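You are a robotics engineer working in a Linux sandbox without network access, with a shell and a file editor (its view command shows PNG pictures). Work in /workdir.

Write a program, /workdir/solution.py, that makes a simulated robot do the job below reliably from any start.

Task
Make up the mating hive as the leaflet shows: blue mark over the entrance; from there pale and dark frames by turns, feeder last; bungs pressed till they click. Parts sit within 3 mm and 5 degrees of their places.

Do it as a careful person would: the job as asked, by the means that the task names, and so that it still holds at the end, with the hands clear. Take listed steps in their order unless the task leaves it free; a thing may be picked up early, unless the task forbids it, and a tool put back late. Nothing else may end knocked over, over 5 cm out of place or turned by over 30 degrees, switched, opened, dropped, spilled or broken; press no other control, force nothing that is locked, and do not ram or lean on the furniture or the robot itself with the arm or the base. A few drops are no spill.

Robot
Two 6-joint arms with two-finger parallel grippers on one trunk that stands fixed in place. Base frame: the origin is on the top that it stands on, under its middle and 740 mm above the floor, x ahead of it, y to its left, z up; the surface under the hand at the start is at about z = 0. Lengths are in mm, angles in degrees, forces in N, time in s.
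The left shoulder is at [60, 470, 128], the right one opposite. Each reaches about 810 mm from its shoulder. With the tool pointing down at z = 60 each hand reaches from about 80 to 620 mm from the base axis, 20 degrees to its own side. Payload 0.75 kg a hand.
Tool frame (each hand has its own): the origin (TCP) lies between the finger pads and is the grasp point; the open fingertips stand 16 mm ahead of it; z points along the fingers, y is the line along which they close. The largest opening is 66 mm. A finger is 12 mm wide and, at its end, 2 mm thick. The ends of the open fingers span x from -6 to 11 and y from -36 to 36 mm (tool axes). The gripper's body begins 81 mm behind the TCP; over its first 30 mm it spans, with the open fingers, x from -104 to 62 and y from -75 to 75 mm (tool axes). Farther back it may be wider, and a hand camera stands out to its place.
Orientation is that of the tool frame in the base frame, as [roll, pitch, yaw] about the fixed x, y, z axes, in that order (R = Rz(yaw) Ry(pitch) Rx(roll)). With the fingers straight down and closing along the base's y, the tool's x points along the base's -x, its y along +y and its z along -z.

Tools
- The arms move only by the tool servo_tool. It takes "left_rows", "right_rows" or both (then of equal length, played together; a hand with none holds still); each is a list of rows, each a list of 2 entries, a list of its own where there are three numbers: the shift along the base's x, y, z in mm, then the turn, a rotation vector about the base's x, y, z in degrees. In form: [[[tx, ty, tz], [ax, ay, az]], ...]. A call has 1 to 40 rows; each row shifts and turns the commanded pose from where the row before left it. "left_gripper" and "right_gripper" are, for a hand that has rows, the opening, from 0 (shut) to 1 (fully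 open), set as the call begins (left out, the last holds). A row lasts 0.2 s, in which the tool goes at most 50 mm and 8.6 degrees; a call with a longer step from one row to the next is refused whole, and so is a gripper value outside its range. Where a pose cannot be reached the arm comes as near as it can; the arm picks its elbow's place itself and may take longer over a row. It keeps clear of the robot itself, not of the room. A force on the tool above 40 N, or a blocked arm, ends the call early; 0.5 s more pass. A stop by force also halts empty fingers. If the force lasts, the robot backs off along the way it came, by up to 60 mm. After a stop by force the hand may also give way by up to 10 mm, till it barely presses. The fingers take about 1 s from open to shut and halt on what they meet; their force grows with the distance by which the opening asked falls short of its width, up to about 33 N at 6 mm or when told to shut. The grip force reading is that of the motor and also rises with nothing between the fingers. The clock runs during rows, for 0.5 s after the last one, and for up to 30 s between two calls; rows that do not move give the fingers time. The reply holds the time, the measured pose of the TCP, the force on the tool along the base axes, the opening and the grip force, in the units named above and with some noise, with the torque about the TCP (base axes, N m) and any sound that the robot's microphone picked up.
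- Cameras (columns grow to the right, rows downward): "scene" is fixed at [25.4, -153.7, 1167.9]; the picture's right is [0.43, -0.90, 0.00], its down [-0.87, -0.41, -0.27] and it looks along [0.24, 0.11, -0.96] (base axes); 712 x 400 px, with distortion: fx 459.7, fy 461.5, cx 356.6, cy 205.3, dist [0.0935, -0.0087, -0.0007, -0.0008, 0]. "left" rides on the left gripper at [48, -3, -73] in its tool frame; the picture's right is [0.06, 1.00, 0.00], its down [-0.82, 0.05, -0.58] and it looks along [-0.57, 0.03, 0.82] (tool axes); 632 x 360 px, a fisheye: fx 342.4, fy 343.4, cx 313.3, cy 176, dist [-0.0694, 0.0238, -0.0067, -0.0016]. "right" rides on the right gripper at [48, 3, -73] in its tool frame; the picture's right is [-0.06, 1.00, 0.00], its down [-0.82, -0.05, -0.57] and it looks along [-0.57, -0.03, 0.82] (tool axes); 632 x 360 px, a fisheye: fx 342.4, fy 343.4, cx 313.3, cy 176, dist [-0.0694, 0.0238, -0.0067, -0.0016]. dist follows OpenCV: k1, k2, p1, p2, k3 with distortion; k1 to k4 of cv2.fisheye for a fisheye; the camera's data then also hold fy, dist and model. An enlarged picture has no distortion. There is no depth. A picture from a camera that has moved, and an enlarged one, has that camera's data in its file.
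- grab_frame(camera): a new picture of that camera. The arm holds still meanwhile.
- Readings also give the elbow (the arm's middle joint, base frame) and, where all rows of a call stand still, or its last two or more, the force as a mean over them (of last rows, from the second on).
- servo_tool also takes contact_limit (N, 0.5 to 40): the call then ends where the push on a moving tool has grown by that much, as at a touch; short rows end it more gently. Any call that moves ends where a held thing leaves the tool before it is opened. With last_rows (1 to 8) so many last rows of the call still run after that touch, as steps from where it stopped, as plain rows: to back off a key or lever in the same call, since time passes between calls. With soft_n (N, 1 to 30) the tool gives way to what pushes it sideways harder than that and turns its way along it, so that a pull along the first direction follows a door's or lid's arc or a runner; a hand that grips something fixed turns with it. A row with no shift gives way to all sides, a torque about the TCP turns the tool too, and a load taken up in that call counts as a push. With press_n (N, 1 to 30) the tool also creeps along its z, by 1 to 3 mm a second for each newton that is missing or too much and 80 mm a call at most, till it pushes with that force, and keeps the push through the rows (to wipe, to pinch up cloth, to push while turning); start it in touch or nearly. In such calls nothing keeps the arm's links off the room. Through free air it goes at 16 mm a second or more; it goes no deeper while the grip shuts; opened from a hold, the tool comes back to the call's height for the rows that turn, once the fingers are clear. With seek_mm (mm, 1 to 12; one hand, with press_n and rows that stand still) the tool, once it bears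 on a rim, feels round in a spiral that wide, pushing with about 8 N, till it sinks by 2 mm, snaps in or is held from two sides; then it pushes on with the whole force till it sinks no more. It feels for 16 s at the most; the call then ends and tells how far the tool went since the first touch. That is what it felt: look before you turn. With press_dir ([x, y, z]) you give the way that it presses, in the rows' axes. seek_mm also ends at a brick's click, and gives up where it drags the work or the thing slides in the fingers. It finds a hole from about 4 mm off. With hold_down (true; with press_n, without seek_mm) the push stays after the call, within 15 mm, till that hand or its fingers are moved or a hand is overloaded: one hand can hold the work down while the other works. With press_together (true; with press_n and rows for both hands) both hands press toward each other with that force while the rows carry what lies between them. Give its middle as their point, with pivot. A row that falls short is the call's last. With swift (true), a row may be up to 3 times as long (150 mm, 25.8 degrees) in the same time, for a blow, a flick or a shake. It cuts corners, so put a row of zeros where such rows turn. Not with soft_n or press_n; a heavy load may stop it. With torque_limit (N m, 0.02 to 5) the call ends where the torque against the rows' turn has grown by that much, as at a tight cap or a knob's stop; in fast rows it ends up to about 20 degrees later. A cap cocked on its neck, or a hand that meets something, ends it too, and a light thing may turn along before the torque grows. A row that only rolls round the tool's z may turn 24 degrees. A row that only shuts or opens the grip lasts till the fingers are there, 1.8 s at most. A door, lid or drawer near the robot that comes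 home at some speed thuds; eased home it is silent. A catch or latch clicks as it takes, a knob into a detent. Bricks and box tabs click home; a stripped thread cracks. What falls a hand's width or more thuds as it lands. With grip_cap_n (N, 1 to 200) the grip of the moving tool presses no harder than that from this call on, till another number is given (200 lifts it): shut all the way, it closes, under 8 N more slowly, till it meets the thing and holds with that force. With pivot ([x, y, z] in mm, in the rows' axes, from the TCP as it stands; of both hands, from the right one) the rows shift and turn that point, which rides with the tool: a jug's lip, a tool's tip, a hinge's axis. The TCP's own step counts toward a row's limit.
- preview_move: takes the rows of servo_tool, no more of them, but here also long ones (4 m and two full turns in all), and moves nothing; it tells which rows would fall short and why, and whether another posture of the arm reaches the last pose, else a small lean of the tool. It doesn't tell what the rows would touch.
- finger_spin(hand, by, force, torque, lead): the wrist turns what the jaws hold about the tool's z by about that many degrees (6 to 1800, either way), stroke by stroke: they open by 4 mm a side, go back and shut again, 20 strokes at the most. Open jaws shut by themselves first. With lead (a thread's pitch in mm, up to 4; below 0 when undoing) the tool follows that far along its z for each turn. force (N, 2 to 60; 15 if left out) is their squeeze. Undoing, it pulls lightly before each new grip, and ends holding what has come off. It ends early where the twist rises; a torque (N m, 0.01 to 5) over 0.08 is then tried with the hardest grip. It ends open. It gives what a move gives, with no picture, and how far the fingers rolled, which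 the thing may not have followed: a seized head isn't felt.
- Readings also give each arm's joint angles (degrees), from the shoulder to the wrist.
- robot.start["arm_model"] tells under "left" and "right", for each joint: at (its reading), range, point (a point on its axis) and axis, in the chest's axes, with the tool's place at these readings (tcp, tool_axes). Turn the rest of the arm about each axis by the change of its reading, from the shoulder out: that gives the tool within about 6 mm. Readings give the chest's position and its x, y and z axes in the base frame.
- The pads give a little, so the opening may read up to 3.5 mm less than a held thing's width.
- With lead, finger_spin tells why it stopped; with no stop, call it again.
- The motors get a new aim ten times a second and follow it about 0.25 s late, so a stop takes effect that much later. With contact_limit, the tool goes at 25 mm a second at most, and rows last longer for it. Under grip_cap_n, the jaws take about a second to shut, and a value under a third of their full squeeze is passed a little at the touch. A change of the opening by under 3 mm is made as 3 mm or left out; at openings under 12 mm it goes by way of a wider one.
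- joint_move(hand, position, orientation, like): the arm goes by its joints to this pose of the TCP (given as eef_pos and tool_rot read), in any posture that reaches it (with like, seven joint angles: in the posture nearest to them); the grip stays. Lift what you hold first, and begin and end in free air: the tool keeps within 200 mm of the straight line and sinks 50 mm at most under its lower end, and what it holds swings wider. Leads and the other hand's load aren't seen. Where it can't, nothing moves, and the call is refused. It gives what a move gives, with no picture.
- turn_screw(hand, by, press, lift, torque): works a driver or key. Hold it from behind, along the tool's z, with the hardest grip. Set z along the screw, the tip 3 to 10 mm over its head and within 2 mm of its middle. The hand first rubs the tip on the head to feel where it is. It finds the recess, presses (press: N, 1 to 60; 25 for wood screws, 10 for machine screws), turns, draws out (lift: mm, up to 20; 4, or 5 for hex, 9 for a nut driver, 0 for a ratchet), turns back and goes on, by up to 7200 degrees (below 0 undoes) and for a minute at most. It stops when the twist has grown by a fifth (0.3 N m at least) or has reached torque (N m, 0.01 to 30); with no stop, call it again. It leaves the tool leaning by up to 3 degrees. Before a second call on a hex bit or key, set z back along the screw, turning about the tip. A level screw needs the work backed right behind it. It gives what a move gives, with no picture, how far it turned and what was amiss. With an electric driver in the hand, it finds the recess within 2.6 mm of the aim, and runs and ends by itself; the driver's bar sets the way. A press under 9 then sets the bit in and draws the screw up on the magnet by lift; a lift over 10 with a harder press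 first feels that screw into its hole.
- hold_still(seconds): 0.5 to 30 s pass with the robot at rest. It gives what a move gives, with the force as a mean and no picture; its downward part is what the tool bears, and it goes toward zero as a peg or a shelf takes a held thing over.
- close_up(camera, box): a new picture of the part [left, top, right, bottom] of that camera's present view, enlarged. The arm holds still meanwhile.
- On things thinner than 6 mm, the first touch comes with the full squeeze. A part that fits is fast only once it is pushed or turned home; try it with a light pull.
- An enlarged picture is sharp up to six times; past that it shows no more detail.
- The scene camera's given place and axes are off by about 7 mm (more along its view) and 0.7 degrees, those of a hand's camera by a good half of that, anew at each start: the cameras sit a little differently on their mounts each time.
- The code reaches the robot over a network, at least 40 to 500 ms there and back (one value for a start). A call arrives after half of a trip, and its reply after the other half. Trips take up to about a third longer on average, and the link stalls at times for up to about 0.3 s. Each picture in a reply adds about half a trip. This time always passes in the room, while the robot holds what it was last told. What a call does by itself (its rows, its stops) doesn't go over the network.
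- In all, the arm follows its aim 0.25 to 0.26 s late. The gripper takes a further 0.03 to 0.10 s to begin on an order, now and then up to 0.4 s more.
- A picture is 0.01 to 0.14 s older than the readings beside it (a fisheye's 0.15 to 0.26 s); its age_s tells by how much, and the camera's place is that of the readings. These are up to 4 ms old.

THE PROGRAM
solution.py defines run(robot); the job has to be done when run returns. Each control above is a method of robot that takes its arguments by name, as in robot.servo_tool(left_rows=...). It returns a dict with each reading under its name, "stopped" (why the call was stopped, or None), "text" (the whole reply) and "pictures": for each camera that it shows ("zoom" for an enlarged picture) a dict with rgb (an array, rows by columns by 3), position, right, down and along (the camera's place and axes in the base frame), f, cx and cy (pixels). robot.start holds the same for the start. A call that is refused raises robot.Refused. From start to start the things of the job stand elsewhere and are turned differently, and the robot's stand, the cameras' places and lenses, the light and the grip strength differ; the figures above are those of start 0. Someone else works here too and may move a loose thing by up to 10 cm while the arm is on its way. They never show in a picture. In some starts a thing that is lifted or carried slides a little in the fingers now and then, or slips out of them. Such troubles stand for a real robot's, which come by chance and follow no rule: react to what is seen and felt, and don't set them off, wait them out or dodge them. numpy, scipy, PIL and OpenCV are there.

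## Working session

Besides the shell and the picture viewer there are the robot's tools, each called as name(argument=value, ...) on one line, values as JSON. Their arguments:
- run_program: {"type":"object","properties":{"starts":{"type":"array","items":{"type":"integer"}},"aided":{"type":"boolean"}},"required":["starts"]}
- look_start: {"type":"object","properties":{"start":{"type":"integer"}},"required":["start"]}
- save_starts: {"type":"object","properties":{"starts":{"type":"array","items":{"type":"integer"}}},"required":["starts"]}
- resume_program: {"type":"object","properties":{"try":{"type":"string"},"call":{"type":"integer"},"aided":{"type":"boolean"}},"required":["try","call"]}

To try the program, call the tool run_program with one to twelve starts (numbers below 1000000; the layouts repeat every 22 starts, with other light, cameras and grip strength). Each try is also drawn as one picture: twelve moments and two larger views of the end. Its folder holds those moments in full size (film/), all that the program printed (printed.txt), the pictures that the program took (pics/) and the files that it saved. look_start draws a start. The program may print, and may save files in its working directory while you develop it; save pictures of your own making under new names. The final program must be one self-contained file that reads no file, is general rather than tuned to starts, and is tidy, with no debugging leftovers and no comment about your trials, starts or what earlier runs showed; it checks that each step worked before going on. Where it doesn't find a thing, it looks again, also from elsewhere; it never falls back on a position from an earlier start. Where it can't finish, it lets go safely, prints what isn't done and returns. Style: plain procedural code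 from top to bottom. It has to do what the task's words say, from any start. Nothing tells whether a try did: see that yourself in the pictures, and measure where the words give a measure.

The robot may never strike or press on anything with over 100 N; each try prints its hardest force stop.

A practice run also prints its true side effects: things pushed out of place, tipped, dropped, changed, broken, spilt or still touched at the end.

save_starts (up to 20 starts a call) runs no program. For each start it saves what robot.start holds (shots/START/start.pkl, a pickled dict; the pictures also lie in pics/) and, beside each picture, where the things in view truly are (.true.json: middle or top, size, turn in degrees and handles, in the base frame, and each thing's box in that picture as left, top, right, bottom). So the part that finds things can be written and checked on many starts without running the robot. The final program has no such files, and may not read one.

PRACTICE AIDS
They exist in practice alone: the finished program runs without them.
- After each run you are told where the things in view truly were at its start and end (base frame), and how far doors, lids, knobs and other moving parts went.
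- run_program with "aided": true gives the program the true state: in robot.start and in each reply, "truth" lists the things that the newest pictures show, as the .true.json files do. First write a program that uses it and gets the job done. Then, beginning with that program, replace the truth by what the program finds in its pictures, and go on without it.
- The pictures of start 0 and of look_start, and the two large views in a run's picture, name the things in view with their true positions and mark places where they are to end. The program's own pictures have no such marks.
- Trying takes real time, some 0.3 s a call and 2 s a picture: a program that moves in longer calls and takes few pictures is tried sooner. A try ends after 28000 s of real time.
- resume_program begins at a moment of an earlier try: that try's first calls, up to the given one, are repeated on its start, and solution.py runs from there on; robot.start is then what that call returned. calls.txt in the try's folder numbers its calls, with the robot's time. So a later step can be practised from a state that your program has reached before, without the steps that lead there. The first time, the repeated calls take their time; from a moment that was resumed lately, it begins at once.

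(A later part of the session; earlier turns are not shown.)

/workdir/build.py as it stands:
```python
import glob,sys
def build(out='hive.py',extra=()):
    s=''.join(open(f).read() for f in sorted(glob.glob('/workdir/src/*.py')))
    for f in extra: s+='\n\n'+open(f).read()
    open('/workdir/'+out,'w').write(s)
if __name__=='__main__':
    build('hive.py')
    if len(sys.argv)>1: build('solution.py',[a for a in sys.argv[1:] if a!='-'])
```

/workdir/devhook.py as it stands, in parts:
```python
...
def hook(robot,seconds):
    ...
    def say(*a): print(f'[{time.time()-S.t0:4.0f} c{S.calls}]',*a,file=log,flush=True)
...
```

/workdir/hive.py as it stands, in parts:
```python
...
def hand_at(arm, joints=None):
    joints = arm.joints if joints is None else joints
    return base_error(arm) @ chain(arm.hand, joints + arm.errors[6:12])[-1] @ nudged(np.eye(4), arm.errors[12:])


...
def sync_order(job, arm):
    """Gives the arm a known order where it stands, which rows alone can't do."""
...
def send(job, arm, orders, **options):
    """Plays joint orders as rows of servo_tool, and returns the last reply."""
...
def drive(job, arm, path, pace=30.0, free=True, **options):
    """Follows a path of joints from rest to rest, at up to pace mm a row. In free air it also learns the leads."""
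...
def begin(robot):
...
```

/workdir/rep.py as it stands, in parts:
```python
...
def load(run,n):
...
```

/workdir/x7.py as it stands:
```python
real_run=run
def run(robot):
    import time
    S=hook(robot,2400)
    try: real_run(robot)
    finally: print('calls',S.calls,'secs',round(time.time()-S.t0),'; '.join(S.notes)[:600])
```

```bash
cd /workdir; grep -E "PLAN|DONE|MISHAP|STOP|SOUND|lower|unsettled|OFF|push|locate.*(False|inf)" runs/025_start12/log.txt | cut -c1-210
```

```text
[  22 c15]   locate3 s inner cover inf True plain 0.58 394/0.81 mid[356.  350.7  23.5] up[-0.05  0.    1.  ] yaw84 
[  23 c15]   locate4 s roof inf True plain 0.46 197/0.68 mid[ 399.4 -453.8   23.8] up[-0.   -0.01  1.  ] yaw83 
[  24 c15]   locate5 s body inf False plain 0.05 435/0.18 mid[496.4 -89.3  62. ] up[0.1  0.02 0.99] yaw148 
[  27 c15]   locate6 s entrance block inf False plain 0.29 169/0.75 mid[188.9 151.8  10.4] up[ 1.  0. -0.] yaw-101 
[  28 c15]   locate7 s yellow bung inf False plain 0.17 70/0.71 mid[117.3 253.6   7. ] up[-0. -0.  1.] yaw-90 
[  29 c15]   locate8 s red bung inf True plain 0.32 69/0.67 mid[ 74.7 307.4  10.2] up[-0.  0.  1.] yaw-0 
[ 101 c50]   locate20 s entrance block inf False plain 0.29 169/0.73 mid[188.9 151.6  10.4] up[ 1.  0. -0.] yaw-103 
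[ 103 c50]   locate21 s body inf False plain 0.07 512/0.17 mid[477.7 -80.1  84.8] up[0.08 0.22 0.97] yaw149 
[ 103 c50]   locate22 s yellow bung inf False plain 0.18 70/0.69 mid[115.2 255.2   9.8] up[-0.  0.  1.] yaw0 
[ 111 c52]   locate24 l entrance block inf False plain 0.26 167/0.38 mid[520.9 330.5  15.9] up[-0.  0.  1.] yaw180 
[ 112 c52]   locate25 l body inf False plain 0.09 360/0.57 mid[403.7 116.8  58.5] up[0. 0. 1.] yaw-0 
[ 113 c52]   locate26 l yellow bung inf False plain 0.07 91/0.30 mid[461.9 558.2  11.9] up[-1.   0.1  0. ] yaw-171 
[ 119 c54]   locate28 l entrance block inf False plain 0.23 140/0.49 mid[519.3 330.7  16.9] up[-0.13  0.06  0.99] yaw179 
[ 121 c54]   locate29 l body inf True plain 0.34 451/0.62 mid[403.2 118.7  59.8] up[0. 0. 1.] yaw-0 
[ 121 c54]   locate30 l yellow bung inf False plain 0.03 52/0.26 mid[303.8   4.5  47.5] up[-1.  -0.1  0. ] yaw-72 
[ 128 c56]   locate32 l entrance block inf False plain 0.13 137/0.50 mid[520.  328.5  17.6] up[-0.41 -0.06 -0.91] yaw178 
[ 130 c56]   locate33 l body inf True plain 0.47 585/0.57 mid[402.4 118.4  60.6] up[ 0. -0.  1.] yaw179 d[-0.8 -0.3  0.8] mark
[ 131 c56]   locate34 l yellow bung inf False plain 0.05 70/0.28 mid[462.3   1.   47.8] up[-1.  -0.1  0. ] yaw-51 
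[ 138 c58]   locate36 l entrance block inf False plain 0.05 134/0.40 mid[515.3 234.1  16.1] up[0.06 0.17 0.98] yaw168 
[ 139 c58]   locate37 l yellow bung inf False plain 0.01 68/0.33 mid[292.3 -90.5  32.9] up[-0. -0.  1.] yaw-0 
[ 147 c61]   locate39 r entrance block inf False plain 0.15 123/0.35 mid[ 515.3 -445.3   14.9] up[ 0. -0.  1.] yaw-1 
[ 147 c61]   locate40 r yellow bung inf False plain 0.04 66/0.27 mid[ 457.8 -116.4   45.9] up[ 0. -0.  1.] yaw0 
[ 153 c63]   locate42 r entrance block inf False plain 0.24 178/0.64 mid[191.9 145.7   8.6] up[ 1. -0. -0.] yaw153 
[ 154 c63]   locate43 r yellow bung inf False plain 0.05 33/0.38 mid[317.1 425.7  36.3] up[-1.   0.1  0. ] yaw150 
[ 160 c65]   locate45 r entrance block inf False plain 0.19 116/0.66 mid[192.6 145.2   9.3] up[1. 0. 0.] yaw-68 
[ 161 c65]   locate46 r yellow bung inf True plain 0.45 38/0.82 mid[114.3 259.5  10.1] up[0.01 0.16 0.99] yaw0 
[ 168 c67]   locate48 r entrance block inf False plain 0.25 172/0.63 mid[192.  146.1   8.5] up[ 1. -0. -0.] yaw-179 
[ 180 c77]   locate50 s entrance block inf False plain 0.29 169/0.74 mid[188.8 151.7  10.5] up[ 1.  0. -0.] yaw-105 
[ 194 c88]   locate52 s entrance block inf True plain 0.29 169/0.74 mid[188.8 151.6  10.5] up[ 1.  0. -0.] yaw-101 
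[ 220 c249] PLAN53 entrance block right  w 14 tip [ -1. -24.   7.] roll -0 lean 30>60@30 camtop REST [  87.3 -208.4   52. ]
[ 268 c274]    lower 0.3,-0.2,21.7 0.3,0.5,15.9 -0.8,0.4,11.4 0.2,0.2,5.5 -0.9,1.3,2.2 -0.7,1.8,2.2 [ 0.4 -0.2  0.5] F [-0.2, -3.8, 11.4] w 13.3
[ 357 c946] PLAN58 entrance block right  w 12 tip [0. 3. 5.] roll 1 lean 50>40@30 camunder REST [ 151.4 -134.9    0. ]
[ 391 c962]    STOPPED stopped in row 9 (right hand): the held thing left the tool; the commanded pose is now the measured one | t: 364.8 left_eef_pos: [230.8, 11.6, 128.0] left_tool_rot: [180.0, 18.4, 58.8] le
[ 391 c962] MISHAP the right arm was stopped @ ['advance', 'put', 'travel', 'drive', 'send']
[ 411 c977]   locate62 s entrance block inf False plain 0.22 182/0.59 mid[ 120.9 -140.2    7.5] up[1. 0. 0.] yaw117 d[-20.1  -1.6 -56.2] 
[ 419 c979]   locate64 l entrance block inf True plain 0.36 179/0.64 mid[ 122.  -140.9    7.5] up[ 1. -0. -0.] yaw-78 d[-19.   -2.3 -56.2] 
[ 461 c1309] PLAN65 entrance block right  w 14 tip [-1. 24.  7.] roll -0 lean 40>50@120 camunder REST [  96.8 -211.    52. ]
[ 496 c1330]    lower 0.2,-0,20.7 0.3,-0.2,15.8 0.5,0,9.8 -0.4,0.1,4.2 0.3,1.7,2.2 0.3,2.1,2.2 [ 0.4  0.3 -0.2] F [-1.5, -3.1, 11.1] w 13.3
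[ 588 c2079] PLAN70 entrance block right  w 12 tip [-1.  3.  7.] roll 0 lean 50>40@-30 camtop REST [  90.7 -213.5    0. ]
[ 625 c2100]    lower -0.1,-0.4,20.8 1.2,1.2,15.8 0.3,-0,10.7 -0.3,0.2,5.5 -0.8,0,2.2 -0.8,0,2.2 [ 0.3 -0.1  0.2] F [-1.9, -5.2, 11.3] w 10.6
[ 632 c2113] PLAN75 entrance block right  w 12 tip [-0. -0.  3.] roll 1 lean 1>0@39 camunder goal [290.5 -55.8  21.5]
[ 667 c2136]    lower -0.4,-0.1,19.8 -0.1,0.4,17.5 0.3,0.3,11.3 0.1,-0.2,7.4 0.7,0.8,0.7 0.7,0.8,0.6 [ 0.1 -0.  -0.2] F [-1.6, -4.0, 5.3] w 10.8
[ 673 c2141] DONE entrance block 5 [ 0.2  0.2 -0. ] [ 0.  -0.  -0.1]
[ 673 c2141] PLAN81 body left  w 5 tip [ 3. 62. 81.] roll -0 lean 15>15@-0 camtop goal [387.  -56.5  36.2]
[ 710 c2162]    lower -0.1,-0,16.6 -0.6,-0.1,9.3 -0.2,-0.4,6.3 0.2,-0.2,1.5 0.1,-0.2,1.5 [-0.  -0.2 -0.2] F [1.2, -3.0, 6.9] w 4.6
[ 717 c2167] DONE body 1 [ 0.1  0.2 -0.2] [-0.1 -0.1 -0.2]
[ 717 c2167] PLAN87 feeder right  w 31.6 tip [ 3.  0. 75.] roll 0 lean 35>35@-0 camtop goal [465.1 -57.1  48.3]
[ 768 c2195]    lower 0.4,0.5,32.6 -0.1,-0.9,26.1 0,0.6,20 0.4,-1.8,11.8 -0.4,0.2,9.4 -0.6,0.5,3.5 1.2,-0.6,0.8 2.1,-0.5,0.1 [-0.4 -0.4  0.6] F [-0.2, 0.5, 9.7] w 31.0
[ 776 c2200] DONE feeder 1 [ 2.3 -0.2 -0.1] [ 0.  -0.3  0.7]
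[ 776 c2200] PLAN94 dark frame 1 right  w 31.6 tip [-1.  0. 74.] roll 0 lean 10>10@-0 camtop goal [335.1 -55.8  47.8]
[ 832 c2225]    lower 0,0.4,32 0.4,0.9,24.8 1.3,0.8,22.9 -1.1,-0.6,13.8 -0.7,-0.2,10.7 -1,-0.4,2 -1,-0.7,1.5 -1.2,-1.8,-2.3 [-0.2 -0.1 -0.1] F [3.6, 4.9, 9.2] w 31.0
[ 841 c2230] DONE dark frame 1 1 [-0.7  0.8 -0.2] [ 0.1  0.1 -0.1]
[ 841 c2230] PLAN101 dark frame 2 right  w 31.6 tip [-2. -0. 74.] roll 0 lean 20>20@-0 camtop goal [387.1 -56.3  48. ]
[ 892 c2256]    lower -0.2,-0.3,29.2 -0.2,0,26.4 0.6,0,23.7 -1.8,1.1,18.9 0.4,-0.6,13.6 0.4,-0.5,8.6 0.8,0.2,4 -0.6,-0.9,2.1 [ 0.   0.  -0.4] F [-1.8, -2.3, -0.9] w 31.0
[ 900 c2261] DONE dark frame 2 1 [-0.2 -1.  -0.1] [ 0.1 -0.  -0.3]
[ 900 c2261] PLAN108 dark frame 3 right  w 31.6 tip [ 3. -0. 75.] roll 0 lean 30>30@-0 camtop goal [439.1 -56.8  48.2]
[ 951 c2295]    lower 0,-0.1,31.5 -0,-0.1,27.3 -0.6,-0.5,22.5 0.1,0.5,17.2 -0.2,-1,10.5 0.2,-0.7,6.7 -0.2,0.3,2.1 -0.7,-0.2,-0.1 [-0.3 -0.  -0.4] F [0.7, -0.1, 4.0] w 31.0
[ 962 c2300] DONE dark frame 3 1 [-0.3 -0.2  0. ] [ 0.  -0.  -0.3]
[ 962 c2300] PLAN115 pale frame 1 right  w 31.6 tip [-0.  0. 74.] roll 0 lean 0>0@12 camunder goal [309.1 -55.6  47.8]
[1009 c2327]    lower -0.2,-0.2,32.3 -1.2,0.5,26.1 0,0.7,21.6 -0.4,0.4,16.4 -0.4,-0.1,9.9 -0.3,0.2,5.3 0.5,0.2,0.7 0.9,0.3,-0.5 [ 0.5 -0.1  0. ] F [2.5, 3.8, 15.5] w 30.8
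[1016 c2332] DONE pale frame 1 1 [ 0.3 -0.3 -0.1] [-0.   0.1  0.1]
[1016 c2332] PLAN122 pale frame 2 right  w 31.6 tip [-1. -0. 74.] roll 0 lean 10>10@-0 camtop goal [361.1 -56.1  47.9]
[1062 c2356]    unsettled [0.9 0.6 1. ] 0.4
[1072 c2363]    lower 0.9,0.6,33 -0.4,-0.7,27.7 -1.2,-0.2,20.6 -0.1,-1,15.4 0.2,0.2,11.6 -0.2,-1.2,4.5 0.5,0.1,0.3 0.5,0.3,-0.1 [-0.1 -0.2  0.1] F [2.0, 4.1, 10.8] w 30.8
[1079 c2368] DONE pale frame 2 1 [-0.2  0.2 -0.3] [-0.   0.1 -0.2]
[1079 c2368] PLAN129 pale frame 3 right  w 31.6 tip [ 2.  0. 74.] roll 0 lean 25>25@-0 camtop goal [413.1 -56.6  48.1]
[1116 c2394]    unsettled [-1.2 -0.5 -0.3] 0.3
[1125 c2401]    lower -1.2,-0.5,31.7 0.2,-0.1,29.3 0.3,1.2,21.6 -0.3,0.9,18.6 1,1,11.6 -0.6,0.2,5.5 -0.5,0.2,1.2 -0.8,-0.1,-0.1 [-0.1 -0.   0.1] F [-0.7, 0.4, 5.3] w 30.8
[1133 c2406] DONE pale frame 3 1 [-0.5 -0.6 -0.2] [ 0.  -0.1 -0.2]
[1134 c2412] PLAN136 inner cover left  w 8 tip [ 3. 61. 19.] roll -0 lean 22>25@-0 camtop goal [386.8 -56.4 129. ]
[1169 c2432]    lower 0.3,0.1,15.6 -0.2,0.1,2.5 -0.6,0.2,2.1 -0.3,0.1,0.8 -0.1,0.1,0.9 [-0.  -0.5 -0.1] F [1.3, -3.9, 11.4] w 7.2
[1175 c2437] DONE inner cover 1 [-0.8 -0.3  0.3] [ 0.  -0.1 -0.2]
[1177 c2453] PLAN142 yellow bung left  w 24 tip [-1. -2. 12.] roll 4 lean 22>30@-90 camtop goal [346.  -56.2 136.1]
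[1188 c2479] PLAN145 yellow bung left  w 24 tip [ 1.  2. 12.] roll 0 lean 30>30@-90 camtop goal [346.  -56.2 136.1]
[1239 c2502]    unsettled [-0.3 -0.9 -1.5] 0.2
[1250 c2506]    lower -0.3,-0.9,11.5 1,-0.5,12.7 0.4,-0.8,6.8 0.5,-1.1,3.9 0.5,-1.1,4 [-0.8 -0.2  0.2] F [3.4, -4.3, 9.3] w 22.0
[1256 c2509]     push [ 1 -3 11][ 0. -0.  0.] [ 1 -2 11][ 0.   0.1 -0.4] [ 1 -3 15][-0.3  0.4 -1.2]
[1264 c2514] PLAN150 yellow bung right  w 24 tip [ 1. -0. 12.] roll 1 lean 10>10@58 camunder goal [346.  -56.2 136.1]
[1285 c2526]    SOUND snap
[1287 c2527]     push [ 3  6 17][ 0.5  0.8 -0.6] [ 4  5 19][ 0.3  0.5 -0.7] [ 2  1 18][ 0.3 -0.4 -1.7] [-4 -4 15][-0.1 -1.  -3. ] [-1 -1 20][-0.1 -0.7 -3.2]
[1292 c2531] DONE yellow bung 3 [-0.1 -0.2 -0.1] [ 0.6  0.6 -0. ]
[1297 c2563] PLAN155 red bung left  w 32 tip [ 3.  2. 13.] roll -0 lean 45>45@-60 camtop goal [448.  -57.4 136.6]
[1361 c2587]    unsettled [ 0.9  0.1 -1.8] 0.4
[1371 c2591]    lower 0.9,0.1,11.2 0.4,0.6,7.8 0.6,0.5,5.6 0.7,-0.6,4.1 0.7,-0.6,3.7 [-0.6 -0.3  0.1] F [4.8, -4.0, 10.9] w 30.0
[1378 c2594]     push [0 0 8][-0.3  0.2 -0.3] [ 4 -4 16][-0.3  0.3 -0.8] [ 2 -2 15][-0.3  0.2 -1.3]
[1386 c2599] PLAN160 red bung right  w 32 tip [ 1. -1. 12.] roll -2 lean 19>20@59 camunder goal [448.  -57.4 136.6]
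[1407 c2611]    SOUND snap
[1410 c2612]     push [ 0 -2  6][-0.4 -0.5 -0.4] [ 4  2 18][-0.3 -0.5 -0.5] [ 3  3 18][-0.5 -0.9 -2.6] [-2 -1 15][-0.2 -0.9 -2.9]
[1416 c2616] DONE red bung 2 [-0.6 -0.2 -0. ] [ 0.2  1.7 -0.1]
[1416 c2616] PLAN165 roof right  w 19 tip [-3. -0. 29.] roll -1 lean 20>20@-1 camtop goal [385.9 -56.7 143.8]
[1421 c2620] PLAN168 roof right  w 19 tip [-3. -0. 29.] roll -0 lean 20>20@-1 camtop goal [385.9 -56.7 143.8]
[1463 c2643]    lower 0.1,0.4,25.8 -1,-0.1,21.4 -0.3,-1.5,15.5 -0.7,-1.3,8.6 0.2,0.1,6.1 0.6,0.2,1.2 0.7,0.3,1.3 [-0.2 -0.1  0.2] F [-1.8, 0.3, 7.4] w 19.6
[1472 c2648] DONE roof 2 [ 0.7 -1.7  0.9] [-0.6  0.1  0.5]
```

View /workdir/runs/025_start12/film.png

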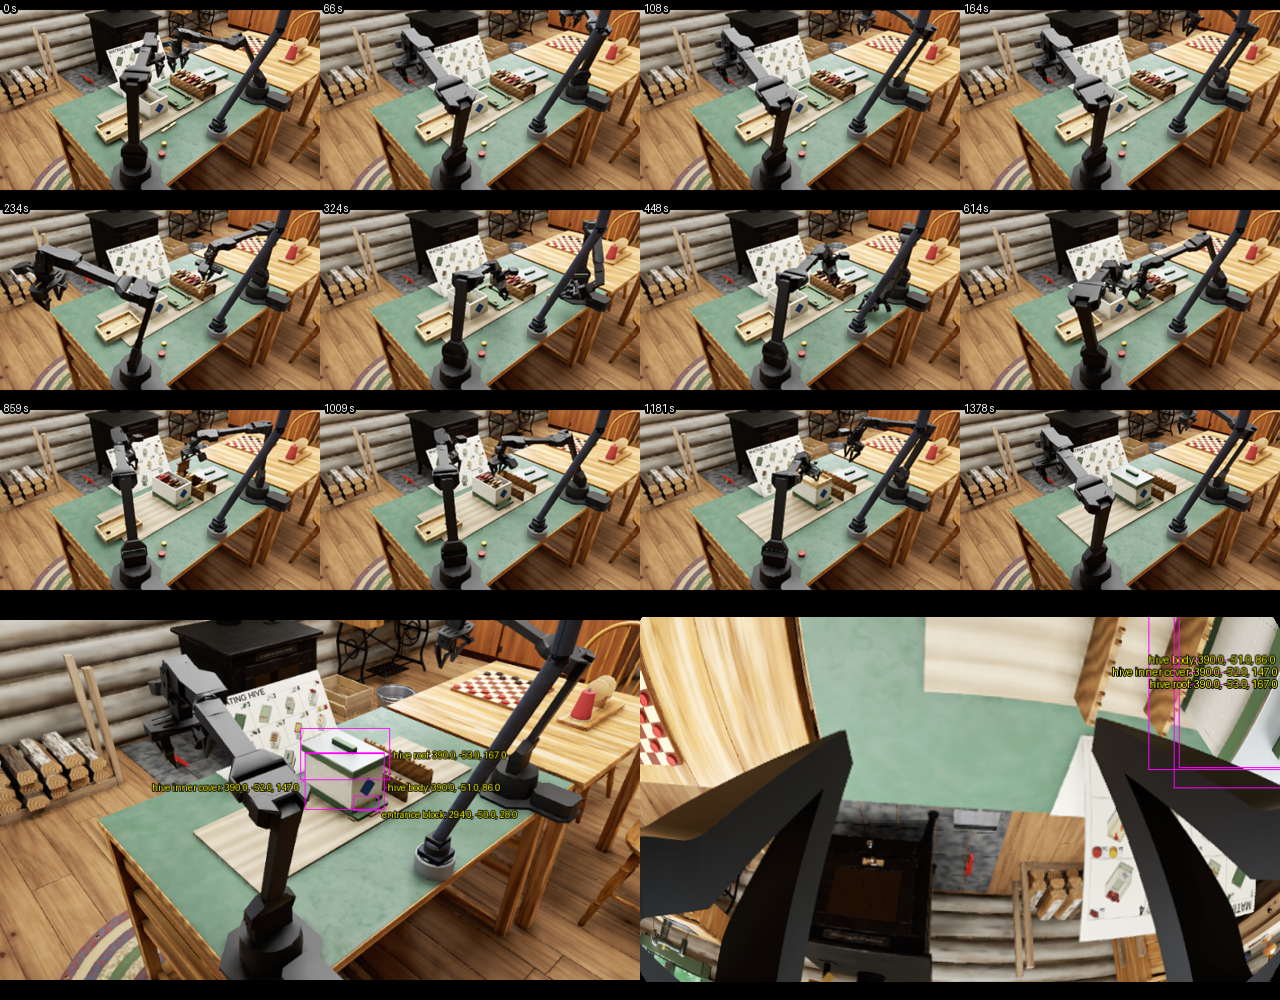

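```bash
cd /workdir; head -c 700 shots/12/pics/000_scene.true.json; echo; awk '/PLAN81 /,/PLAN87/' runs/025_start12/log.txt | cut -c1-190; awk '/PLAN136/,/PLAN145/' runs/025_start12/log.txt | cut -c1-190;  awk '/PLAN165/,0' runs/025_start12/log.txt | cut -c1-190; awk '/PLAN58/,/PLAN65/' runs/025_start12/log.txt | cut -c1-190
```

```text
{"time_s": 0.0, "things": [{"name": "entrance block", "centre": [194.0, 153.0, 6.0], "size": [104.0, 12.0, 14.0], "yaw": -87.0, "tilt": 90, "foot_top_z": [0.0, 12.0], "box": [358, 248, 393, 274]}, {"name": "hive body", "centre": [405.0, 125.0, 59.0], "size": [130.0, 206.0, 100.0], "yaw": -90.0, "tilt": 0, "foot_top_z": [9.0, 109.0], "box": [309, 165, 374, 245]}, {"name": "pale wax frame", "centre": [417.0, -225.0, 56.0], "size": [118.0, 18.0, 85.0], "yaw": -90.0, "tilt": 0, "foot_top_z": [13.0, 98.0], "box": [402, 140, 433, 158]}, {"name": "dark comb frame", "centre": [249.0, -225.0, 56.0], "size": [118.0, 18.0, 85.0], "yaw": -90.0, "tilt": 0, "foot_top_z": [13.0, 98.0], "box": [446, 161, 47
[ 673 c2141] PLAN81 body left  w 5 tip [ 3. 62. 81.] roll -0 lean 15>15@-0 camtop goal [387.  -56.5  36.2]
[ 679 c2144]   look82 l:197/0.75 d1.4/0.3
[ 680 c2144]   locate83 l body 130 True plain 0.62 352/0.50 mid[402.7 118.5  59.1] up[-0.  0.  1.] yaw-1 d[ 0.3  0.1 -1.5] mark
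[ 684 c2148]    width 4.6 of 5
[ 696 c2154]   look84 l:195/0.58 d1.3/0.3 r:873/0.64 d1.1/0.1 | body 702/0.62 at[386.7 -54.4  47.9] d[0.7 0.9 1.6][ 0.7 -0.6 -0.1]
[ 710 c2162]    lower -0.1,-0,16.6 -0.6,-0.1,9.3 -0.2,-0.4,6.3 0.2,-0.2,1.5 0.1,-0.2,1.5 [-0.  -0.2 -0.2] F [1.2, -3.0, 6.9] w 4.6
[ 716 c2167]   look85 l:447/0.66 d1.5/0.3 r:862/0.65 d0.5/0.0 | body 883/0.64 at[387.2 -56.3  35.9] d[-0.1  0.5 -1.8][-0.   0.1 -0. ]
[ 717 c2167]   look86 l:451/0.66 d0.0/0.0 r:861/0.65 d0.0/0.0 | body 883/0.64 at[387.1 -56.3  36. ] d[ 0.1  0.2 -0.2][-0.1 -0.1 -0.2]
[ 717 c2167] DONE body 1 [ 0.1  0.2 -0.2] [-0.1 -0.1 -0.2]
[ 717 c2167] CHECKPOINT feeder call 2167
[ 717 c2167] PLAN87 feeder right  w 31.6 tip [ 3.  0. 75.] roll 0 lean 35>35@-0 camtop goal [465.1 -57.1  48.3]
[1134 c2412] PLAN136 inner cover left  w 8 tip [ 3. 61. 19.] roll -0 lean 22>25@-0 camtop goal [386.8 -56.4 129. ]
[1140 c2415]   look137 l:54/0.90 d0.0/0.0
[1140 c2415]   locate138 l inner cover 130 True plain 0.82 161/0.78 mid[355.7 349.6  23.4] up[-0.05 -0.    1.  ] yaw84 d[-0.4 -1.1 -0.1] 
[1144 c2419]    width 7.2 of 8
[1158 c2425]   look139 l:77/0.84 d1.1/0.1 r:660/0.74 d0.3/0.0 | inner cover 489/0.78 at[385.7 -54.9 136.6] d[ 0.1  0.4 -0.6][ 0.3 -0.3  0. ]
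[1169 c2432]    lower 0.3,0.1,15.6 -0.2,0.1,2.5 -0.6,0.2,2.1 -0.3,0.1,0.8 -0.1,0.1,0.9 [-0.  -0.5 -0.1] F [1.3, -3.9, 11.4] w 7.2
[1174 c2437]   look140 l:414/0.75 d0.6/0.1 r:644/0.74 d0.2/0.1 | inner cover 583/0.77 at[385.9 -56.8 129.5] d[-0.9 -0.5 -0.3][-0.   0.4 -0. ]
[1175 c2437]   look141 l:416/0.75 d0.2/0.0 r:647/0.74 d0.1/0.0 | inner cover 583/0.77 at[386.  -56.7 129.3] d[-0.8 -0.3  0.3][ 0.  -0.1 -0.2]
[1175 c2437] DONE inner cover 1 [-0.8 -0.3  0.3] [ 0.  -0.1 -0.2]
[1175 c2437] CHECKPOINT yellow bung call 2437
[1177 c2453] PLAN142 yellow bung left  w 24 tip [-1. -2. 12.] roll 4 lean 22>30@-90 camtop goal [346.  -56.2 136.1]
[1185 c2457]   look143 l:53/0.74 d0.0/0.0
[1185 c2457]   locate144 l yellow bung 130 True plain 1.06 45/0.84 mid[113.8 255.6  11.6] up[ 0. -0.  1.] yaw-100 d[-0.5 -3.9  1.5] 
[1188 c2479] PLAN145 yellow bung left  w 24 tip [ 1.  2. 12.] roll 0 lean 30>30@-90 camtop goal [346.  -56.2 136.1]
[1416 c2616] PLAN165 roof right  w 19 tip [-3. -0. 29.] roll -1 lean 20>20@-1 camtop goal [385.9 -56.7 143.8]
[1421 c2620]   look166 r:64/0.85 d0.3/0.0
[1421 c2620]   locate167 r roof 130 True plain 0.38 121/0.78 mid[ 389.7 -440.1   32.7] up[ 0. -0.  1.] yaw83 d[-9.7 13.7  8.9] 
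[1421 c2620] PLAN168 roof right  w 19 tip [-3. -0. 29.] roll -0 lean 20>20@-1 camtop goal [385.9 -56.7 143.8]
[1423 c2622]   look169 r:64/0.88 d1.2/0.1
[1424 c2622]   locate170 r roof 130 True plain 1.04 97/0.77 mid[ 389.5 -437.8   34. ] up[ 0. -0.  1.] yaw83 d[-0.2  2.3  1.2] 
[1428 c2626]    width 19.6 of 19
[1445 c2633]   look171 r:128/0.72 d0.5/0.1 l:559/0.73 d0.6/0.0 | roof 279/0.69 at[388.4 -56.6 161.4] d[ 1.8  0.8 -0.2][-0.4 -0.5  0.1]
[1463 c2643]    lower 0.1,0.4,25.8 -1,-0.1,21.4 -0.3,-1.5,15.5 -0.7,-1.3,8.6 0.2,0.1,6.1 0.6,0.2,1.2 0.7,0.3,1.3 [-0.2 -0.1  0.2] F [-1.8, 0.3, 7.4] w 19.6
[1472 c2648]   look172 r:185/0.79 d0.2/0.0 l:626/0.72 d0.1/0.0 | roof 334/0.67 at[386.6 -58.1 145.3] d[-0.1 -1.6  0.2][-0.5  0.3  0.2]
[1472 c2648]   look173 r:186/0.77 d0.0/0.0 l:657/0.71 d0.1/0.0 | roof 334/0.65 at[386.6 -58.4 144.7] d[ 0.7 -1.7  0.9][-0.6  0.1  0.5]
[1472 c2648] DONE roof 2 [ 0.7 -1.7  0.9] [-0.6  0.1  0.5]
[ 357 c946] PLAN58 entrance block right  w 12 tip [0. 3. 5.] roll 1 lean 50>40@30 camunder REST [ 151.4 -134.9    0. ]
[ 372 c952]   look59 r:163/0.68 d1.1/0.2
[ 373 c952]   locate60 r entrance block 130 True plain 0.61 130/0.86 mid[  90.8 -211.7   52.8] up[-0.  1.  0.] yaw30 d[ 2.7  1.2 -2.1] 
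[ 379 c959]    width 10.8 of 12
[ 391 c962]    STOPPED stopped in row 9 (right hand): the held thing left the tool; the commanded pose is now the measured one | t: 364.8 left_eef_pos: [230.8, 11.6, 128.0] left_tool_rot: [1
[ 391 c962] MISHAP the right arm was stopped @ ['advance', 'put', 'travel', 'drive', 'send']
[ 408 c977]   look61 s:927/0.67
[ 411 c977]   locate62 s entrance block inf False plain 0.22 182/0.59 mid[ 120.9 -140.2    7.5] up[1. 0. 0.] yaw117 d[-20.1  -1.6 -56.2] 
[ 416 c979]   look63 l:511/0.72 d0.5/0.1
[ 419 c979]   locate64 l entrance block inf True plain 0.36 179/0.64 mid[ 122.  -140.9    7.5] up[ 1. -0. -0.] yaw-78 d[-19.   -2.3 -56.2] 
[ 461 c1309] PLAN65 entrance block right  w 14 tip [-1. 24.  7.] roll -0 lean 40>50@120 camunder REST [  96.8 -211.    52. ]
```

```bash
cd /workdir; cat > t41.py <<'E'
import pickle,sys,glob
from hive import *
np.set_printoptions(suppress=True,linewidth=200,precision=2)
def drives(run):
    f=open(glob.glob(f'runs/{run}*')[0]+'/drives.pkl','rb'); out=[]
    for _ in range(100000):
        try: out.append(pickle.load(f))
        except EOFError: return out
if __name__=='__main__':
    D=drives(sys.argv[1]); a,b=map(int,sys.argv[2:4])
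    F=np.array([d['F'] for d in D if d['by'][0]=='settle' or 'settle' in d['by']]); print('settle forces',len(F),np.percentile(np.maximum(np.hypot(F[:,0],F[:,1]),F[:,2]),[50,90,99,100]))
    for d in D:
        if a<=d['c']<=b: print(d['c'],d['hand'][0],d['by'][0][:7].ljust(7),'want',d['path'][-1]-d['q0'],'got',d['q1']-d['q0'],'lead',d['o1']-d['q1'])
E
python3 t41.py 025 2176 2225
```

```text
settle forces 90 [ 4.78 11.3  13.46 14.92]
2176 r advance want [  3.88  40.86 -54.51   1.18  13.58  -3.3 ] got [  3.99  40.92 -54.23   1.11  13.34  -3.47] lead [ 0.22 -0.18 -1.02  0.23  0.28 -0.23]
2179 r advance want [ -0.22  -0.52  12.82  -1.82 -10.79   6.42] got [ -0.22   0.09  12.09  -1.54 -10.47   6.35] lead [-0.07 -0.78  0.53 -0.42 -0.45  0.46]
2182 r line_up want [-0.17 -0.68  1.11 -0.05 -0.7   0.11] got [-0.16  0.    1.24 -0.15 -0.98  0.34] lead [-0.07 -3.03  0.26 -0.26 -0.11  0.21]
2183 r line_up want [-0.   -0.68 -0.13  0.11  0.28 -0.24] got [-0.05 -0.06 -0.73  0.38  0.69 -0.51] lead [-0.03 -3.51  0.04 -0.21 -0.36  0.05]
2184 r line_up want [ 0.05 -0.62  0.6  -0.27 -0.42  0.28] got [ 0.03 -0.93  0.73 -0.09 -0.31  0.3 ] lead [ 0.26 -3.08  0.15 -0.46 -0.27  0.24]
2185 r line_up want [ 0.02  0.31 -0.13 -0.19 -0.11 -0.02] got [ 0.16  0.18 -0.01 -0.34  0.1   0.18] lead [ 0.11 -0.54 -0.2  -0.27 -0.46  0.03]
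2186 r line_up want [-0.14  0.12 -0.12  0.16 -0.21 -0.2 ] got [-0.    0.01  0.02 -0.06 -0.27  0.01] lead [-0.22 -0.45 -0.32  0.05 -0.36 -0.22]
2187 r line_up want [-0.14  0.11 -0.14  0.21  0.06 -0.22] got [-0.1   0.03 -0.01  0.02 -0.18  0.  ] lead [-0.22 -0.39 -0.42  0.21 -0.03 -0.4 ]
2188 r put     want [-0.04  0.19  0.7  -0.02 -0.57  0.31] got [-0.23  0.08  0.87  0.41 -0.64  0.28] lead [-0.03 -0.29  0.01 -0.22 -0.29  0.27]
2189 r put     want [ 0.21  0.32  0.51 -0.64 -0.67  0.55] got [ 0.26  0.34  0.78 -0.82 -0.95  0.82] lead [ 0.21 -0.43 -0.09 -0.12 -0.09 -0.03]
2190 r put     want [-0.06  0.08  0.58 -0.05 -0.54  0.26] got [-0.23  0.24  1.01 -0.02 -0.77  0.16] lead [-0.05 -0.56 -0.25 -0.33 -0.14  0.34]
2191 r put     want [ 0.23  0.13  0.12 -0.26 -0.45  0.64] got [ 0.25  0.05  0.51 -0.41 -0.66  0.75] lead [ 0.24 -0.33 -0.21 -0.15 -0.16  0.14]
2192 r put     want [-0.04  0.27  0.31 -0.08 -0.57  0.4 ] got [ 0.04  0.16  0.9  -0.35 -1.01  0.63] lead [ 0.16 -0.3  -0.41 -0.03  0.07  0.02]
2193 r put     want [-0.11  0.3   0.12  0.03 -0.34  0.28] got [-0.2   0.14  0.31 -0.15 -0.47  0.06] lead [-0.13 -0.25 -0.02  0.15 -0.24  0.46]
2197 r put     want [ 3.1  -5.32  0.31  0.46  5.88 -0.09] got [ 3.18 -5.64  0.8   0.52  5.69 -0.26] lead [ 0.17 -2.82 -0.88  0.11  0.11 -0.19]
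2200 l advance want [  2.23  -3.51   7.55   3.64   2.99 -17.41] got [  2.18  -3.81   7.39   3.72   2.48 -17.08] lead [ 0.13 -1.77 -0.26  0.15  0.34 -0.39]
2201 r advance want [-8.69 -9.03 11.55  6.35  7.03  8.54] got [-8.79 -9.22 11.45  6.18  6.79  8.54] lead [-0.16 -2.69  0.01  0.3   0.3   0.34]
2202 r advance want [ -4.17 -18.41  26.09  32.43   8.55 150.57] got [ -4.58 -19.17  25.97  32.52   8.84 150.58] lead [ 0.23 -1.97  0.12  0.17 -0.04  0.33]
2205 r advance want [ 0.81  2.02  5.13  0.36 -6.43 -0.51] got [ 1.01  2.31  4.92  0.27 -6.46 -0.8 ] lead [ 0.28  0.01  0.31  0.28 -0.27  0.07]
2206 r advance want [ 0.28  0.87  3.29  0.31 -4.23  0.18] got [ 0.35  0.89  3.51  0.35 -4.42  0.41] lead [ 0.25  0.05  0.05  0.23 -0.08  0.26]
2207 r take    want [-0.07 -0.02 -0.21 -0.04  0.19 -0.23] got [-0.22  0.1  -0.22  0.34  0.21 -0.39] lead [ 0.14 -0.07 -0.64 -0.14  0.12  0.04]
2209 r advance want [  0.01  -5.11 -13.32  -0.39  18.27   2.48] got [ -0.11  -5.23 -13.44  -0.63  18.31   2.38] lead [ 0.26 -2.18 -0.53 -0.01  0.08  0.41]
2210 r advance want [   3.8     2.98  -37.47  -23.93   -0.21 -123.45] got [   3.72    3.62  -38.02  -23.53    0.16 -123.46] lead [ 0.34 -0.51 -0.01 -0.45 -0.52  0.07]
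2211 r advance want [ 10.26  27.2  -11.37   7.65   5.96 -43.45] got [ 10.38  27.38 -11.19   7.74   5.86 -43.13] lead [ 0.21 -0.56 -0.3   0.06 -0.02 -0.25]
2214 r line_up want [ 0.03 -0.36  0.28 -0.78 -0.4  -0.03] got [ 0.09  0.   -0.06 -1.16 -0.04 -0.29] lead [ 0.15 -3.03  0.71 -0.04 -0.75  0.02]
2215 r advance want [ -0.07  -1.76  14.91   0.36 -13.35   2.39] got [ -0.03  -1.5   14.52   0.32 -13.03   1.8 ] lead [ 0.06 -3.22  1.03  0.11 -1.    0.8 ]
2218 r put     want [ 0.11  0.12  0.85 -0.3  -0.78  0.64] got [ 0.22  0.08  1.32 -0.53 -1.47  1.37] lead [ 0.1  -0.64  0.49  0.13 -0.25 -0.05]
2219 r put     want [-0.11  0.02  0.59  0.2  -0.34 -0.56] got [-0.01 -0.07  0.51 -0.18 -0.61  0.18] lead [-0.03 -0.55  1.04  0.49 -0.66 -0.6 ]
2220 r put     want [-0.06  0.05  1.16  0.36 -0.75 -0.53] got [-0.06 -0.32  2.19  0.41 -1.81 -0.19] lead [ 0.07 -0.31 -0.08  0.05  0.13 -0.2 ]
2221 r put     want [-0.03  0.56 -0.33 -0.08  0.17 -0.22] got [ 0.01  0.52 -0.28 -0.04  0.13  0.02] lead [ 0.03 -0.64 -0.09 -0.14 -0.18 -0.1 ]
2222 r put     want [-0.06  0.2   0.71 -0.07 -0.87 -0.11] got [ 0.01  0.04  1.6  -0.04 -1.73  0.11] lead [-0.01 -0.52  0.06 -0.13 -0.08 -0.07]
2223 r put     want [-0.1   0.37 -0.21 -0.06 -0.04 -0.1 ] got [ 0.01  0.08 -0.03 -0.05  0.1  -0.04] lead [-0.05 -0.39 -0.22 -0.11 -0.21  0.08]
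```

```bash
cd /workdir; cat > t42.py <<'E'
from t41 import *
import matplotlib; matplotlib.use('Agg'); import matplotlib.pyplot as plt
D=drives(sys.argv[1]); fig,ax=plt.subplots(6,2,figsize=(16,13))
for k,h in enumerate(('left','right')):
    d=[x for x in D if x['hand']==h]
    for j in range(6):
        for i,x in enumerate(d):
            p=x['path']; s=np.sign(p[-1,j]-p[-2,j]); got=x['q1'][j]-x['q0'][j]
            if got*s>0.12: ax[j,k].plot(i,x['o1'][j]-x['q1'][j],'o' if abs(got)>2 else '.',color='r' if s>0 else 'b',mfc=None if x['held'] else 'w',ms=5)
        ax[j,k].grid(); ax[j,k].set_title(f'{h} {j+1}',fontsize=8)
plt.tight_layout(); plt.savefig('v/a.png',dpi=95)
E
python3 t42.py 025 && echo ok
```

```text
Traceback (most recent call last):
  File "/workdir/t42.py", line 2, in <module>
    import matplotlib; matplotlib.use('Agg'); import matplotlib.pyplot as plt
    ^^^^^^^^^^^^^^^^^
ModuleNotFoundError: No module named 'matplotlib'
```

```bash
cd /workdir; cat > t42.py <<'E'
from t41 import *
D=drives(sys.argv[1]); im=np.full((6*190,1600,3),255,np.uint8)
for k,h in enumerate(('left','right')):
    d=[x for x in D if x['hand']==h]; x0,w=(0,560) if k==0 else (580,1010)
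    for j in range(6):
        lo,hi=(-4,.6) if j==1 else (-1.5,1.2); Y=lambda v:int(j*190+185-(np.clip(v,lo,hi)-lo)/(hi-lo)*180)
        for g in np.arange(np.ceil(lo*2)/2,hi,.5): cv2.line(im,(x0,Y(g)),(x0+w,Y(g)),(120,120,120) if g==0 else (220,220,220),1)
        cv2.putText(im,f'{h} {j+1}',(x0+2,j*190+16),0,.5,(0,0,0))
        for i,x in enumerate(d):
            p=x['path']; s=np.sign(p[-1,j]-p[-2,j]); got=x['q1'][j]-x['q0'][j]
            if got*s>0.12: cv2.circle(im,(x0+int(i*w/len(d)),Y(x['o1'][j]-x['q1'][j])),4 if abs(got)>2 else 2,(0,0,255) if s>0 else (255,0,0),-1 if x['held'] else 1)
cv2.imwrite('v/a.png',im)
E
python3 t42.py 025 && echo ok
```

```text
ok
```

View /workdir/v/a.png

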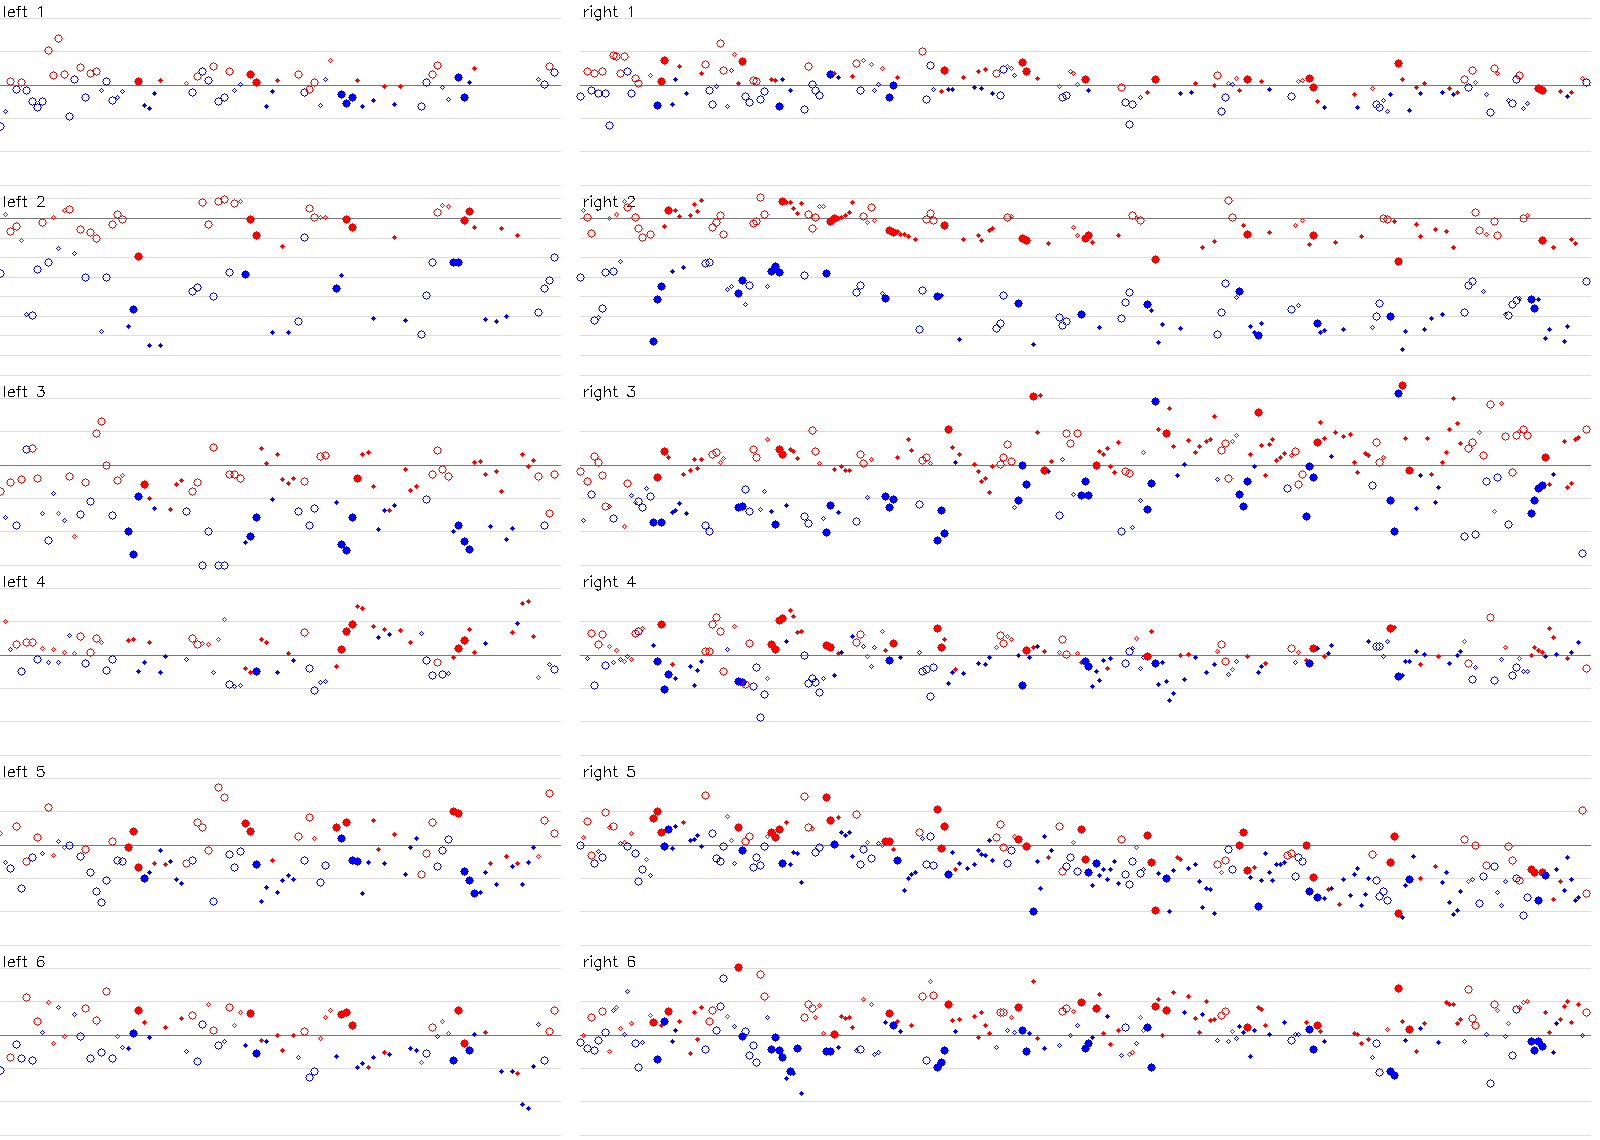

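```bash
cd /workdir; cat > x8.py <<'E'
def run(robot):
    S=hook(robot,500); np.set_printoptions(suppress=True,linewidth=200,precision=2)
    job=begin(robot); arm=job.arms['right']; sync_order(job,arm)
    q=np.array([45.,25,50,0,100,40]); drive(job,arm,np.linspace(arm.joints,q,12),40)
    say('tcp',hand_at(arm)[:3,3])
    for name,dq,steps in (('j1',np.eye(6)[0],((.025,16),(.1,8),(.3,6))),('j6',np.eye(6)[5],((.05,16),(.3,6),(1,5))),('j35',np.array([0,0,1,0,-1,0.]),((.05,16),(.3,8),(1,5)))):
        send(job,arm,[arm.order+2*dq])
        for size,count in steps:
            out=[]
            for i in range(count):
                send(job,arm,[arm.order+size*dq]); out.append((arm.order-arm.joints)[dq!=0])
            say(name,size,np.array(out).T)
        send(job,arm,[arm.order]*5); say('  still',(arm.order-arm.joints)[dq!=0])
E
python3 build.py devhook.py x8.py
```

```text
(no output)
```

run_program(starts=[12])

```text
start 12: the program ran to its end; ended at 78 s after 94 calls; force stops 0; side effects: none; picture: runs/026_start12/film.png
truly, at the start (base frame, mm): entrance block middle [194.0, 153.0, 6.0], turned -87.0 degrees; hive body middle [405.0, 125.0, 59.0], turned -90.0 degrees; pale wax frame middle [417.0, -225.0, 56.0], turned -90.0 degrees; dark comb frame middle [249.0, -225.0, 56.0], turned -90.0 degrees; pale wax frame middle [291.0, -225.0, 56.0], turned -90.0 degrees; dark comb frame middle [333.0, -225.0, 56.0], turned -90.0 degrees; pale wax frame middle [501.0, -225.0, 56.0], turned -90.0 degrees; dark comb frame middle [459.0, -225.0, 56.0], turned -90.0 degrees; frame feeder middle [375.0, -225.0, 56.0], turned -90.0 degrees; hive inner cover middle [357.0, 356.0, 22.0], turned -5.0 degrees; hive roof middle [396.0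, -432.0, 32.0], turned -7.0 degrees; feed bung middle [75.0, 311.0, 11.0], turned -32.0 degrees; queen cell bung middle [116.0, 260.0, 11.0], turned 95.0 degrees; hive floor middle [374.0, -50.0, 28.0], turned -90.0 degrees; hive work board middle [375.0, -50.0, 40.0], turned -90.0 degrees; hive leaflet middle [682.0, -44.0, 133.0], turned -90.0 degrees
truly, at the end (base frame, mm): entrance block middle [194.0, 153.0, 6.0], turned -87.0 degrees; hive body middle [405.0, 125.0, 59.0], turned -90.0 degrees; pale wax frame middle [417.0, -225.0, 56.0], turned -90.0 degrees; dark comb frame middle [249.0, -225.0, 56.0], turned -90.0 degrees; pale wax frame middle [291.0, -225.0, 56.0], turned -90.0 degrees; dark comb frame middle [333.0, -225.0, 56.0], turned -90.0 degrees; pale wax frame middle [501.0, -225.0, 56.0], turned -90.0 degrees; dark comb frame middle [459.0, -225.0, 56.0], turned -90.0 degrees; frame feeder middle [375.0, -225.0, 56.0], turned -90.0 degrees; hive inner cover middle [357.0, 356.0, 22.0], turned -5.0 degrees; hive roof middle [396.0, -432.0, 32.0], turned -7.0 degrees; feed bung middle [75.0, 311.0, 11.0], turned -32.0 degrees; queen cell bung middle [116.0, 260.0, 11.0], turned 95.0 degrees; hive floor middle [374.0, -50.0, 28.0], turned -90.0 degrees; hive work board middle [375.0, -50.0, 40.0], turned -90.0 degrees; hive leaflet middle [682.0, -44.0, 133.0], turned -90.0 degrees
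```

```bash
cd /workdir; cat runs/026*/log.txt; python3 build.py devhook.py x7.py
```

```text
[   2 c2] tcp [ 405.71 -123.18  248.99]
[   9 c19] j1 0.025 [[0.1  0.11 0.14 0.15 0.17 0.19 0.23 0.24 0.26 0.27 0.13 0.16 0.16 0.11 0.09 0.11]]
[  13 c27] j1 0.1 [[0.21 0.15 0.18 0.2  0.22 0.2  0.21 0.15]]
[  16 c33] j1 0.3 [[0.27 0.18 0.11 0.04 0.2  0.08]]
[  17 c34]   still [0.03]
[  24 c51] j6 0.05 [[ 0.01  0.08  0.12  0.17  0.21  0.2   0.24 -0.01  0.04  0.09  0.14  0.19  0.24  0.24 -0.06 -0.01]]
[  27 c57] j6 0.3 [[ 0.29  0.19  0.09  0.03 -0.02 -0.03]]
[  29 c62] j6 1 [[0.03 0.16 0.08 0.28 0.28]]
[  30 c63]   still [0.18]
[  37 c80] j35 0.05 [[-0.95 -0.93 -0.88 -0.87 -0.82 -0.79 -0.78 -0.74 -0.69 -0.64 -0.59 -0.54 -0.51 -0.49 -0.44 -0.45]
 [ 0.24  0.21  0.16  0.14  0.09  0.08  0.17  0.12  0.07  0.02 -0.04 -0.09 -0.13 -0.01  0.06  0.04]]
[  41 c88] j35 0.3 [[-0.12 -0.61 -0.59 -0.44 -0.15 -0.69 -0.67 -0.85]
 [-0.07  0.13 -0.    0.03 -0.27  0.07 -0.01  0.1 ]]
[  43 c93] j35 1 [[-0.68 -0.71 -0.49 -0.36 -0.24]
 [ 0.   -0.   -0.01 -0.06 -0.08]]
[  43 c94]   still [-0.28 -0.1 ]
```

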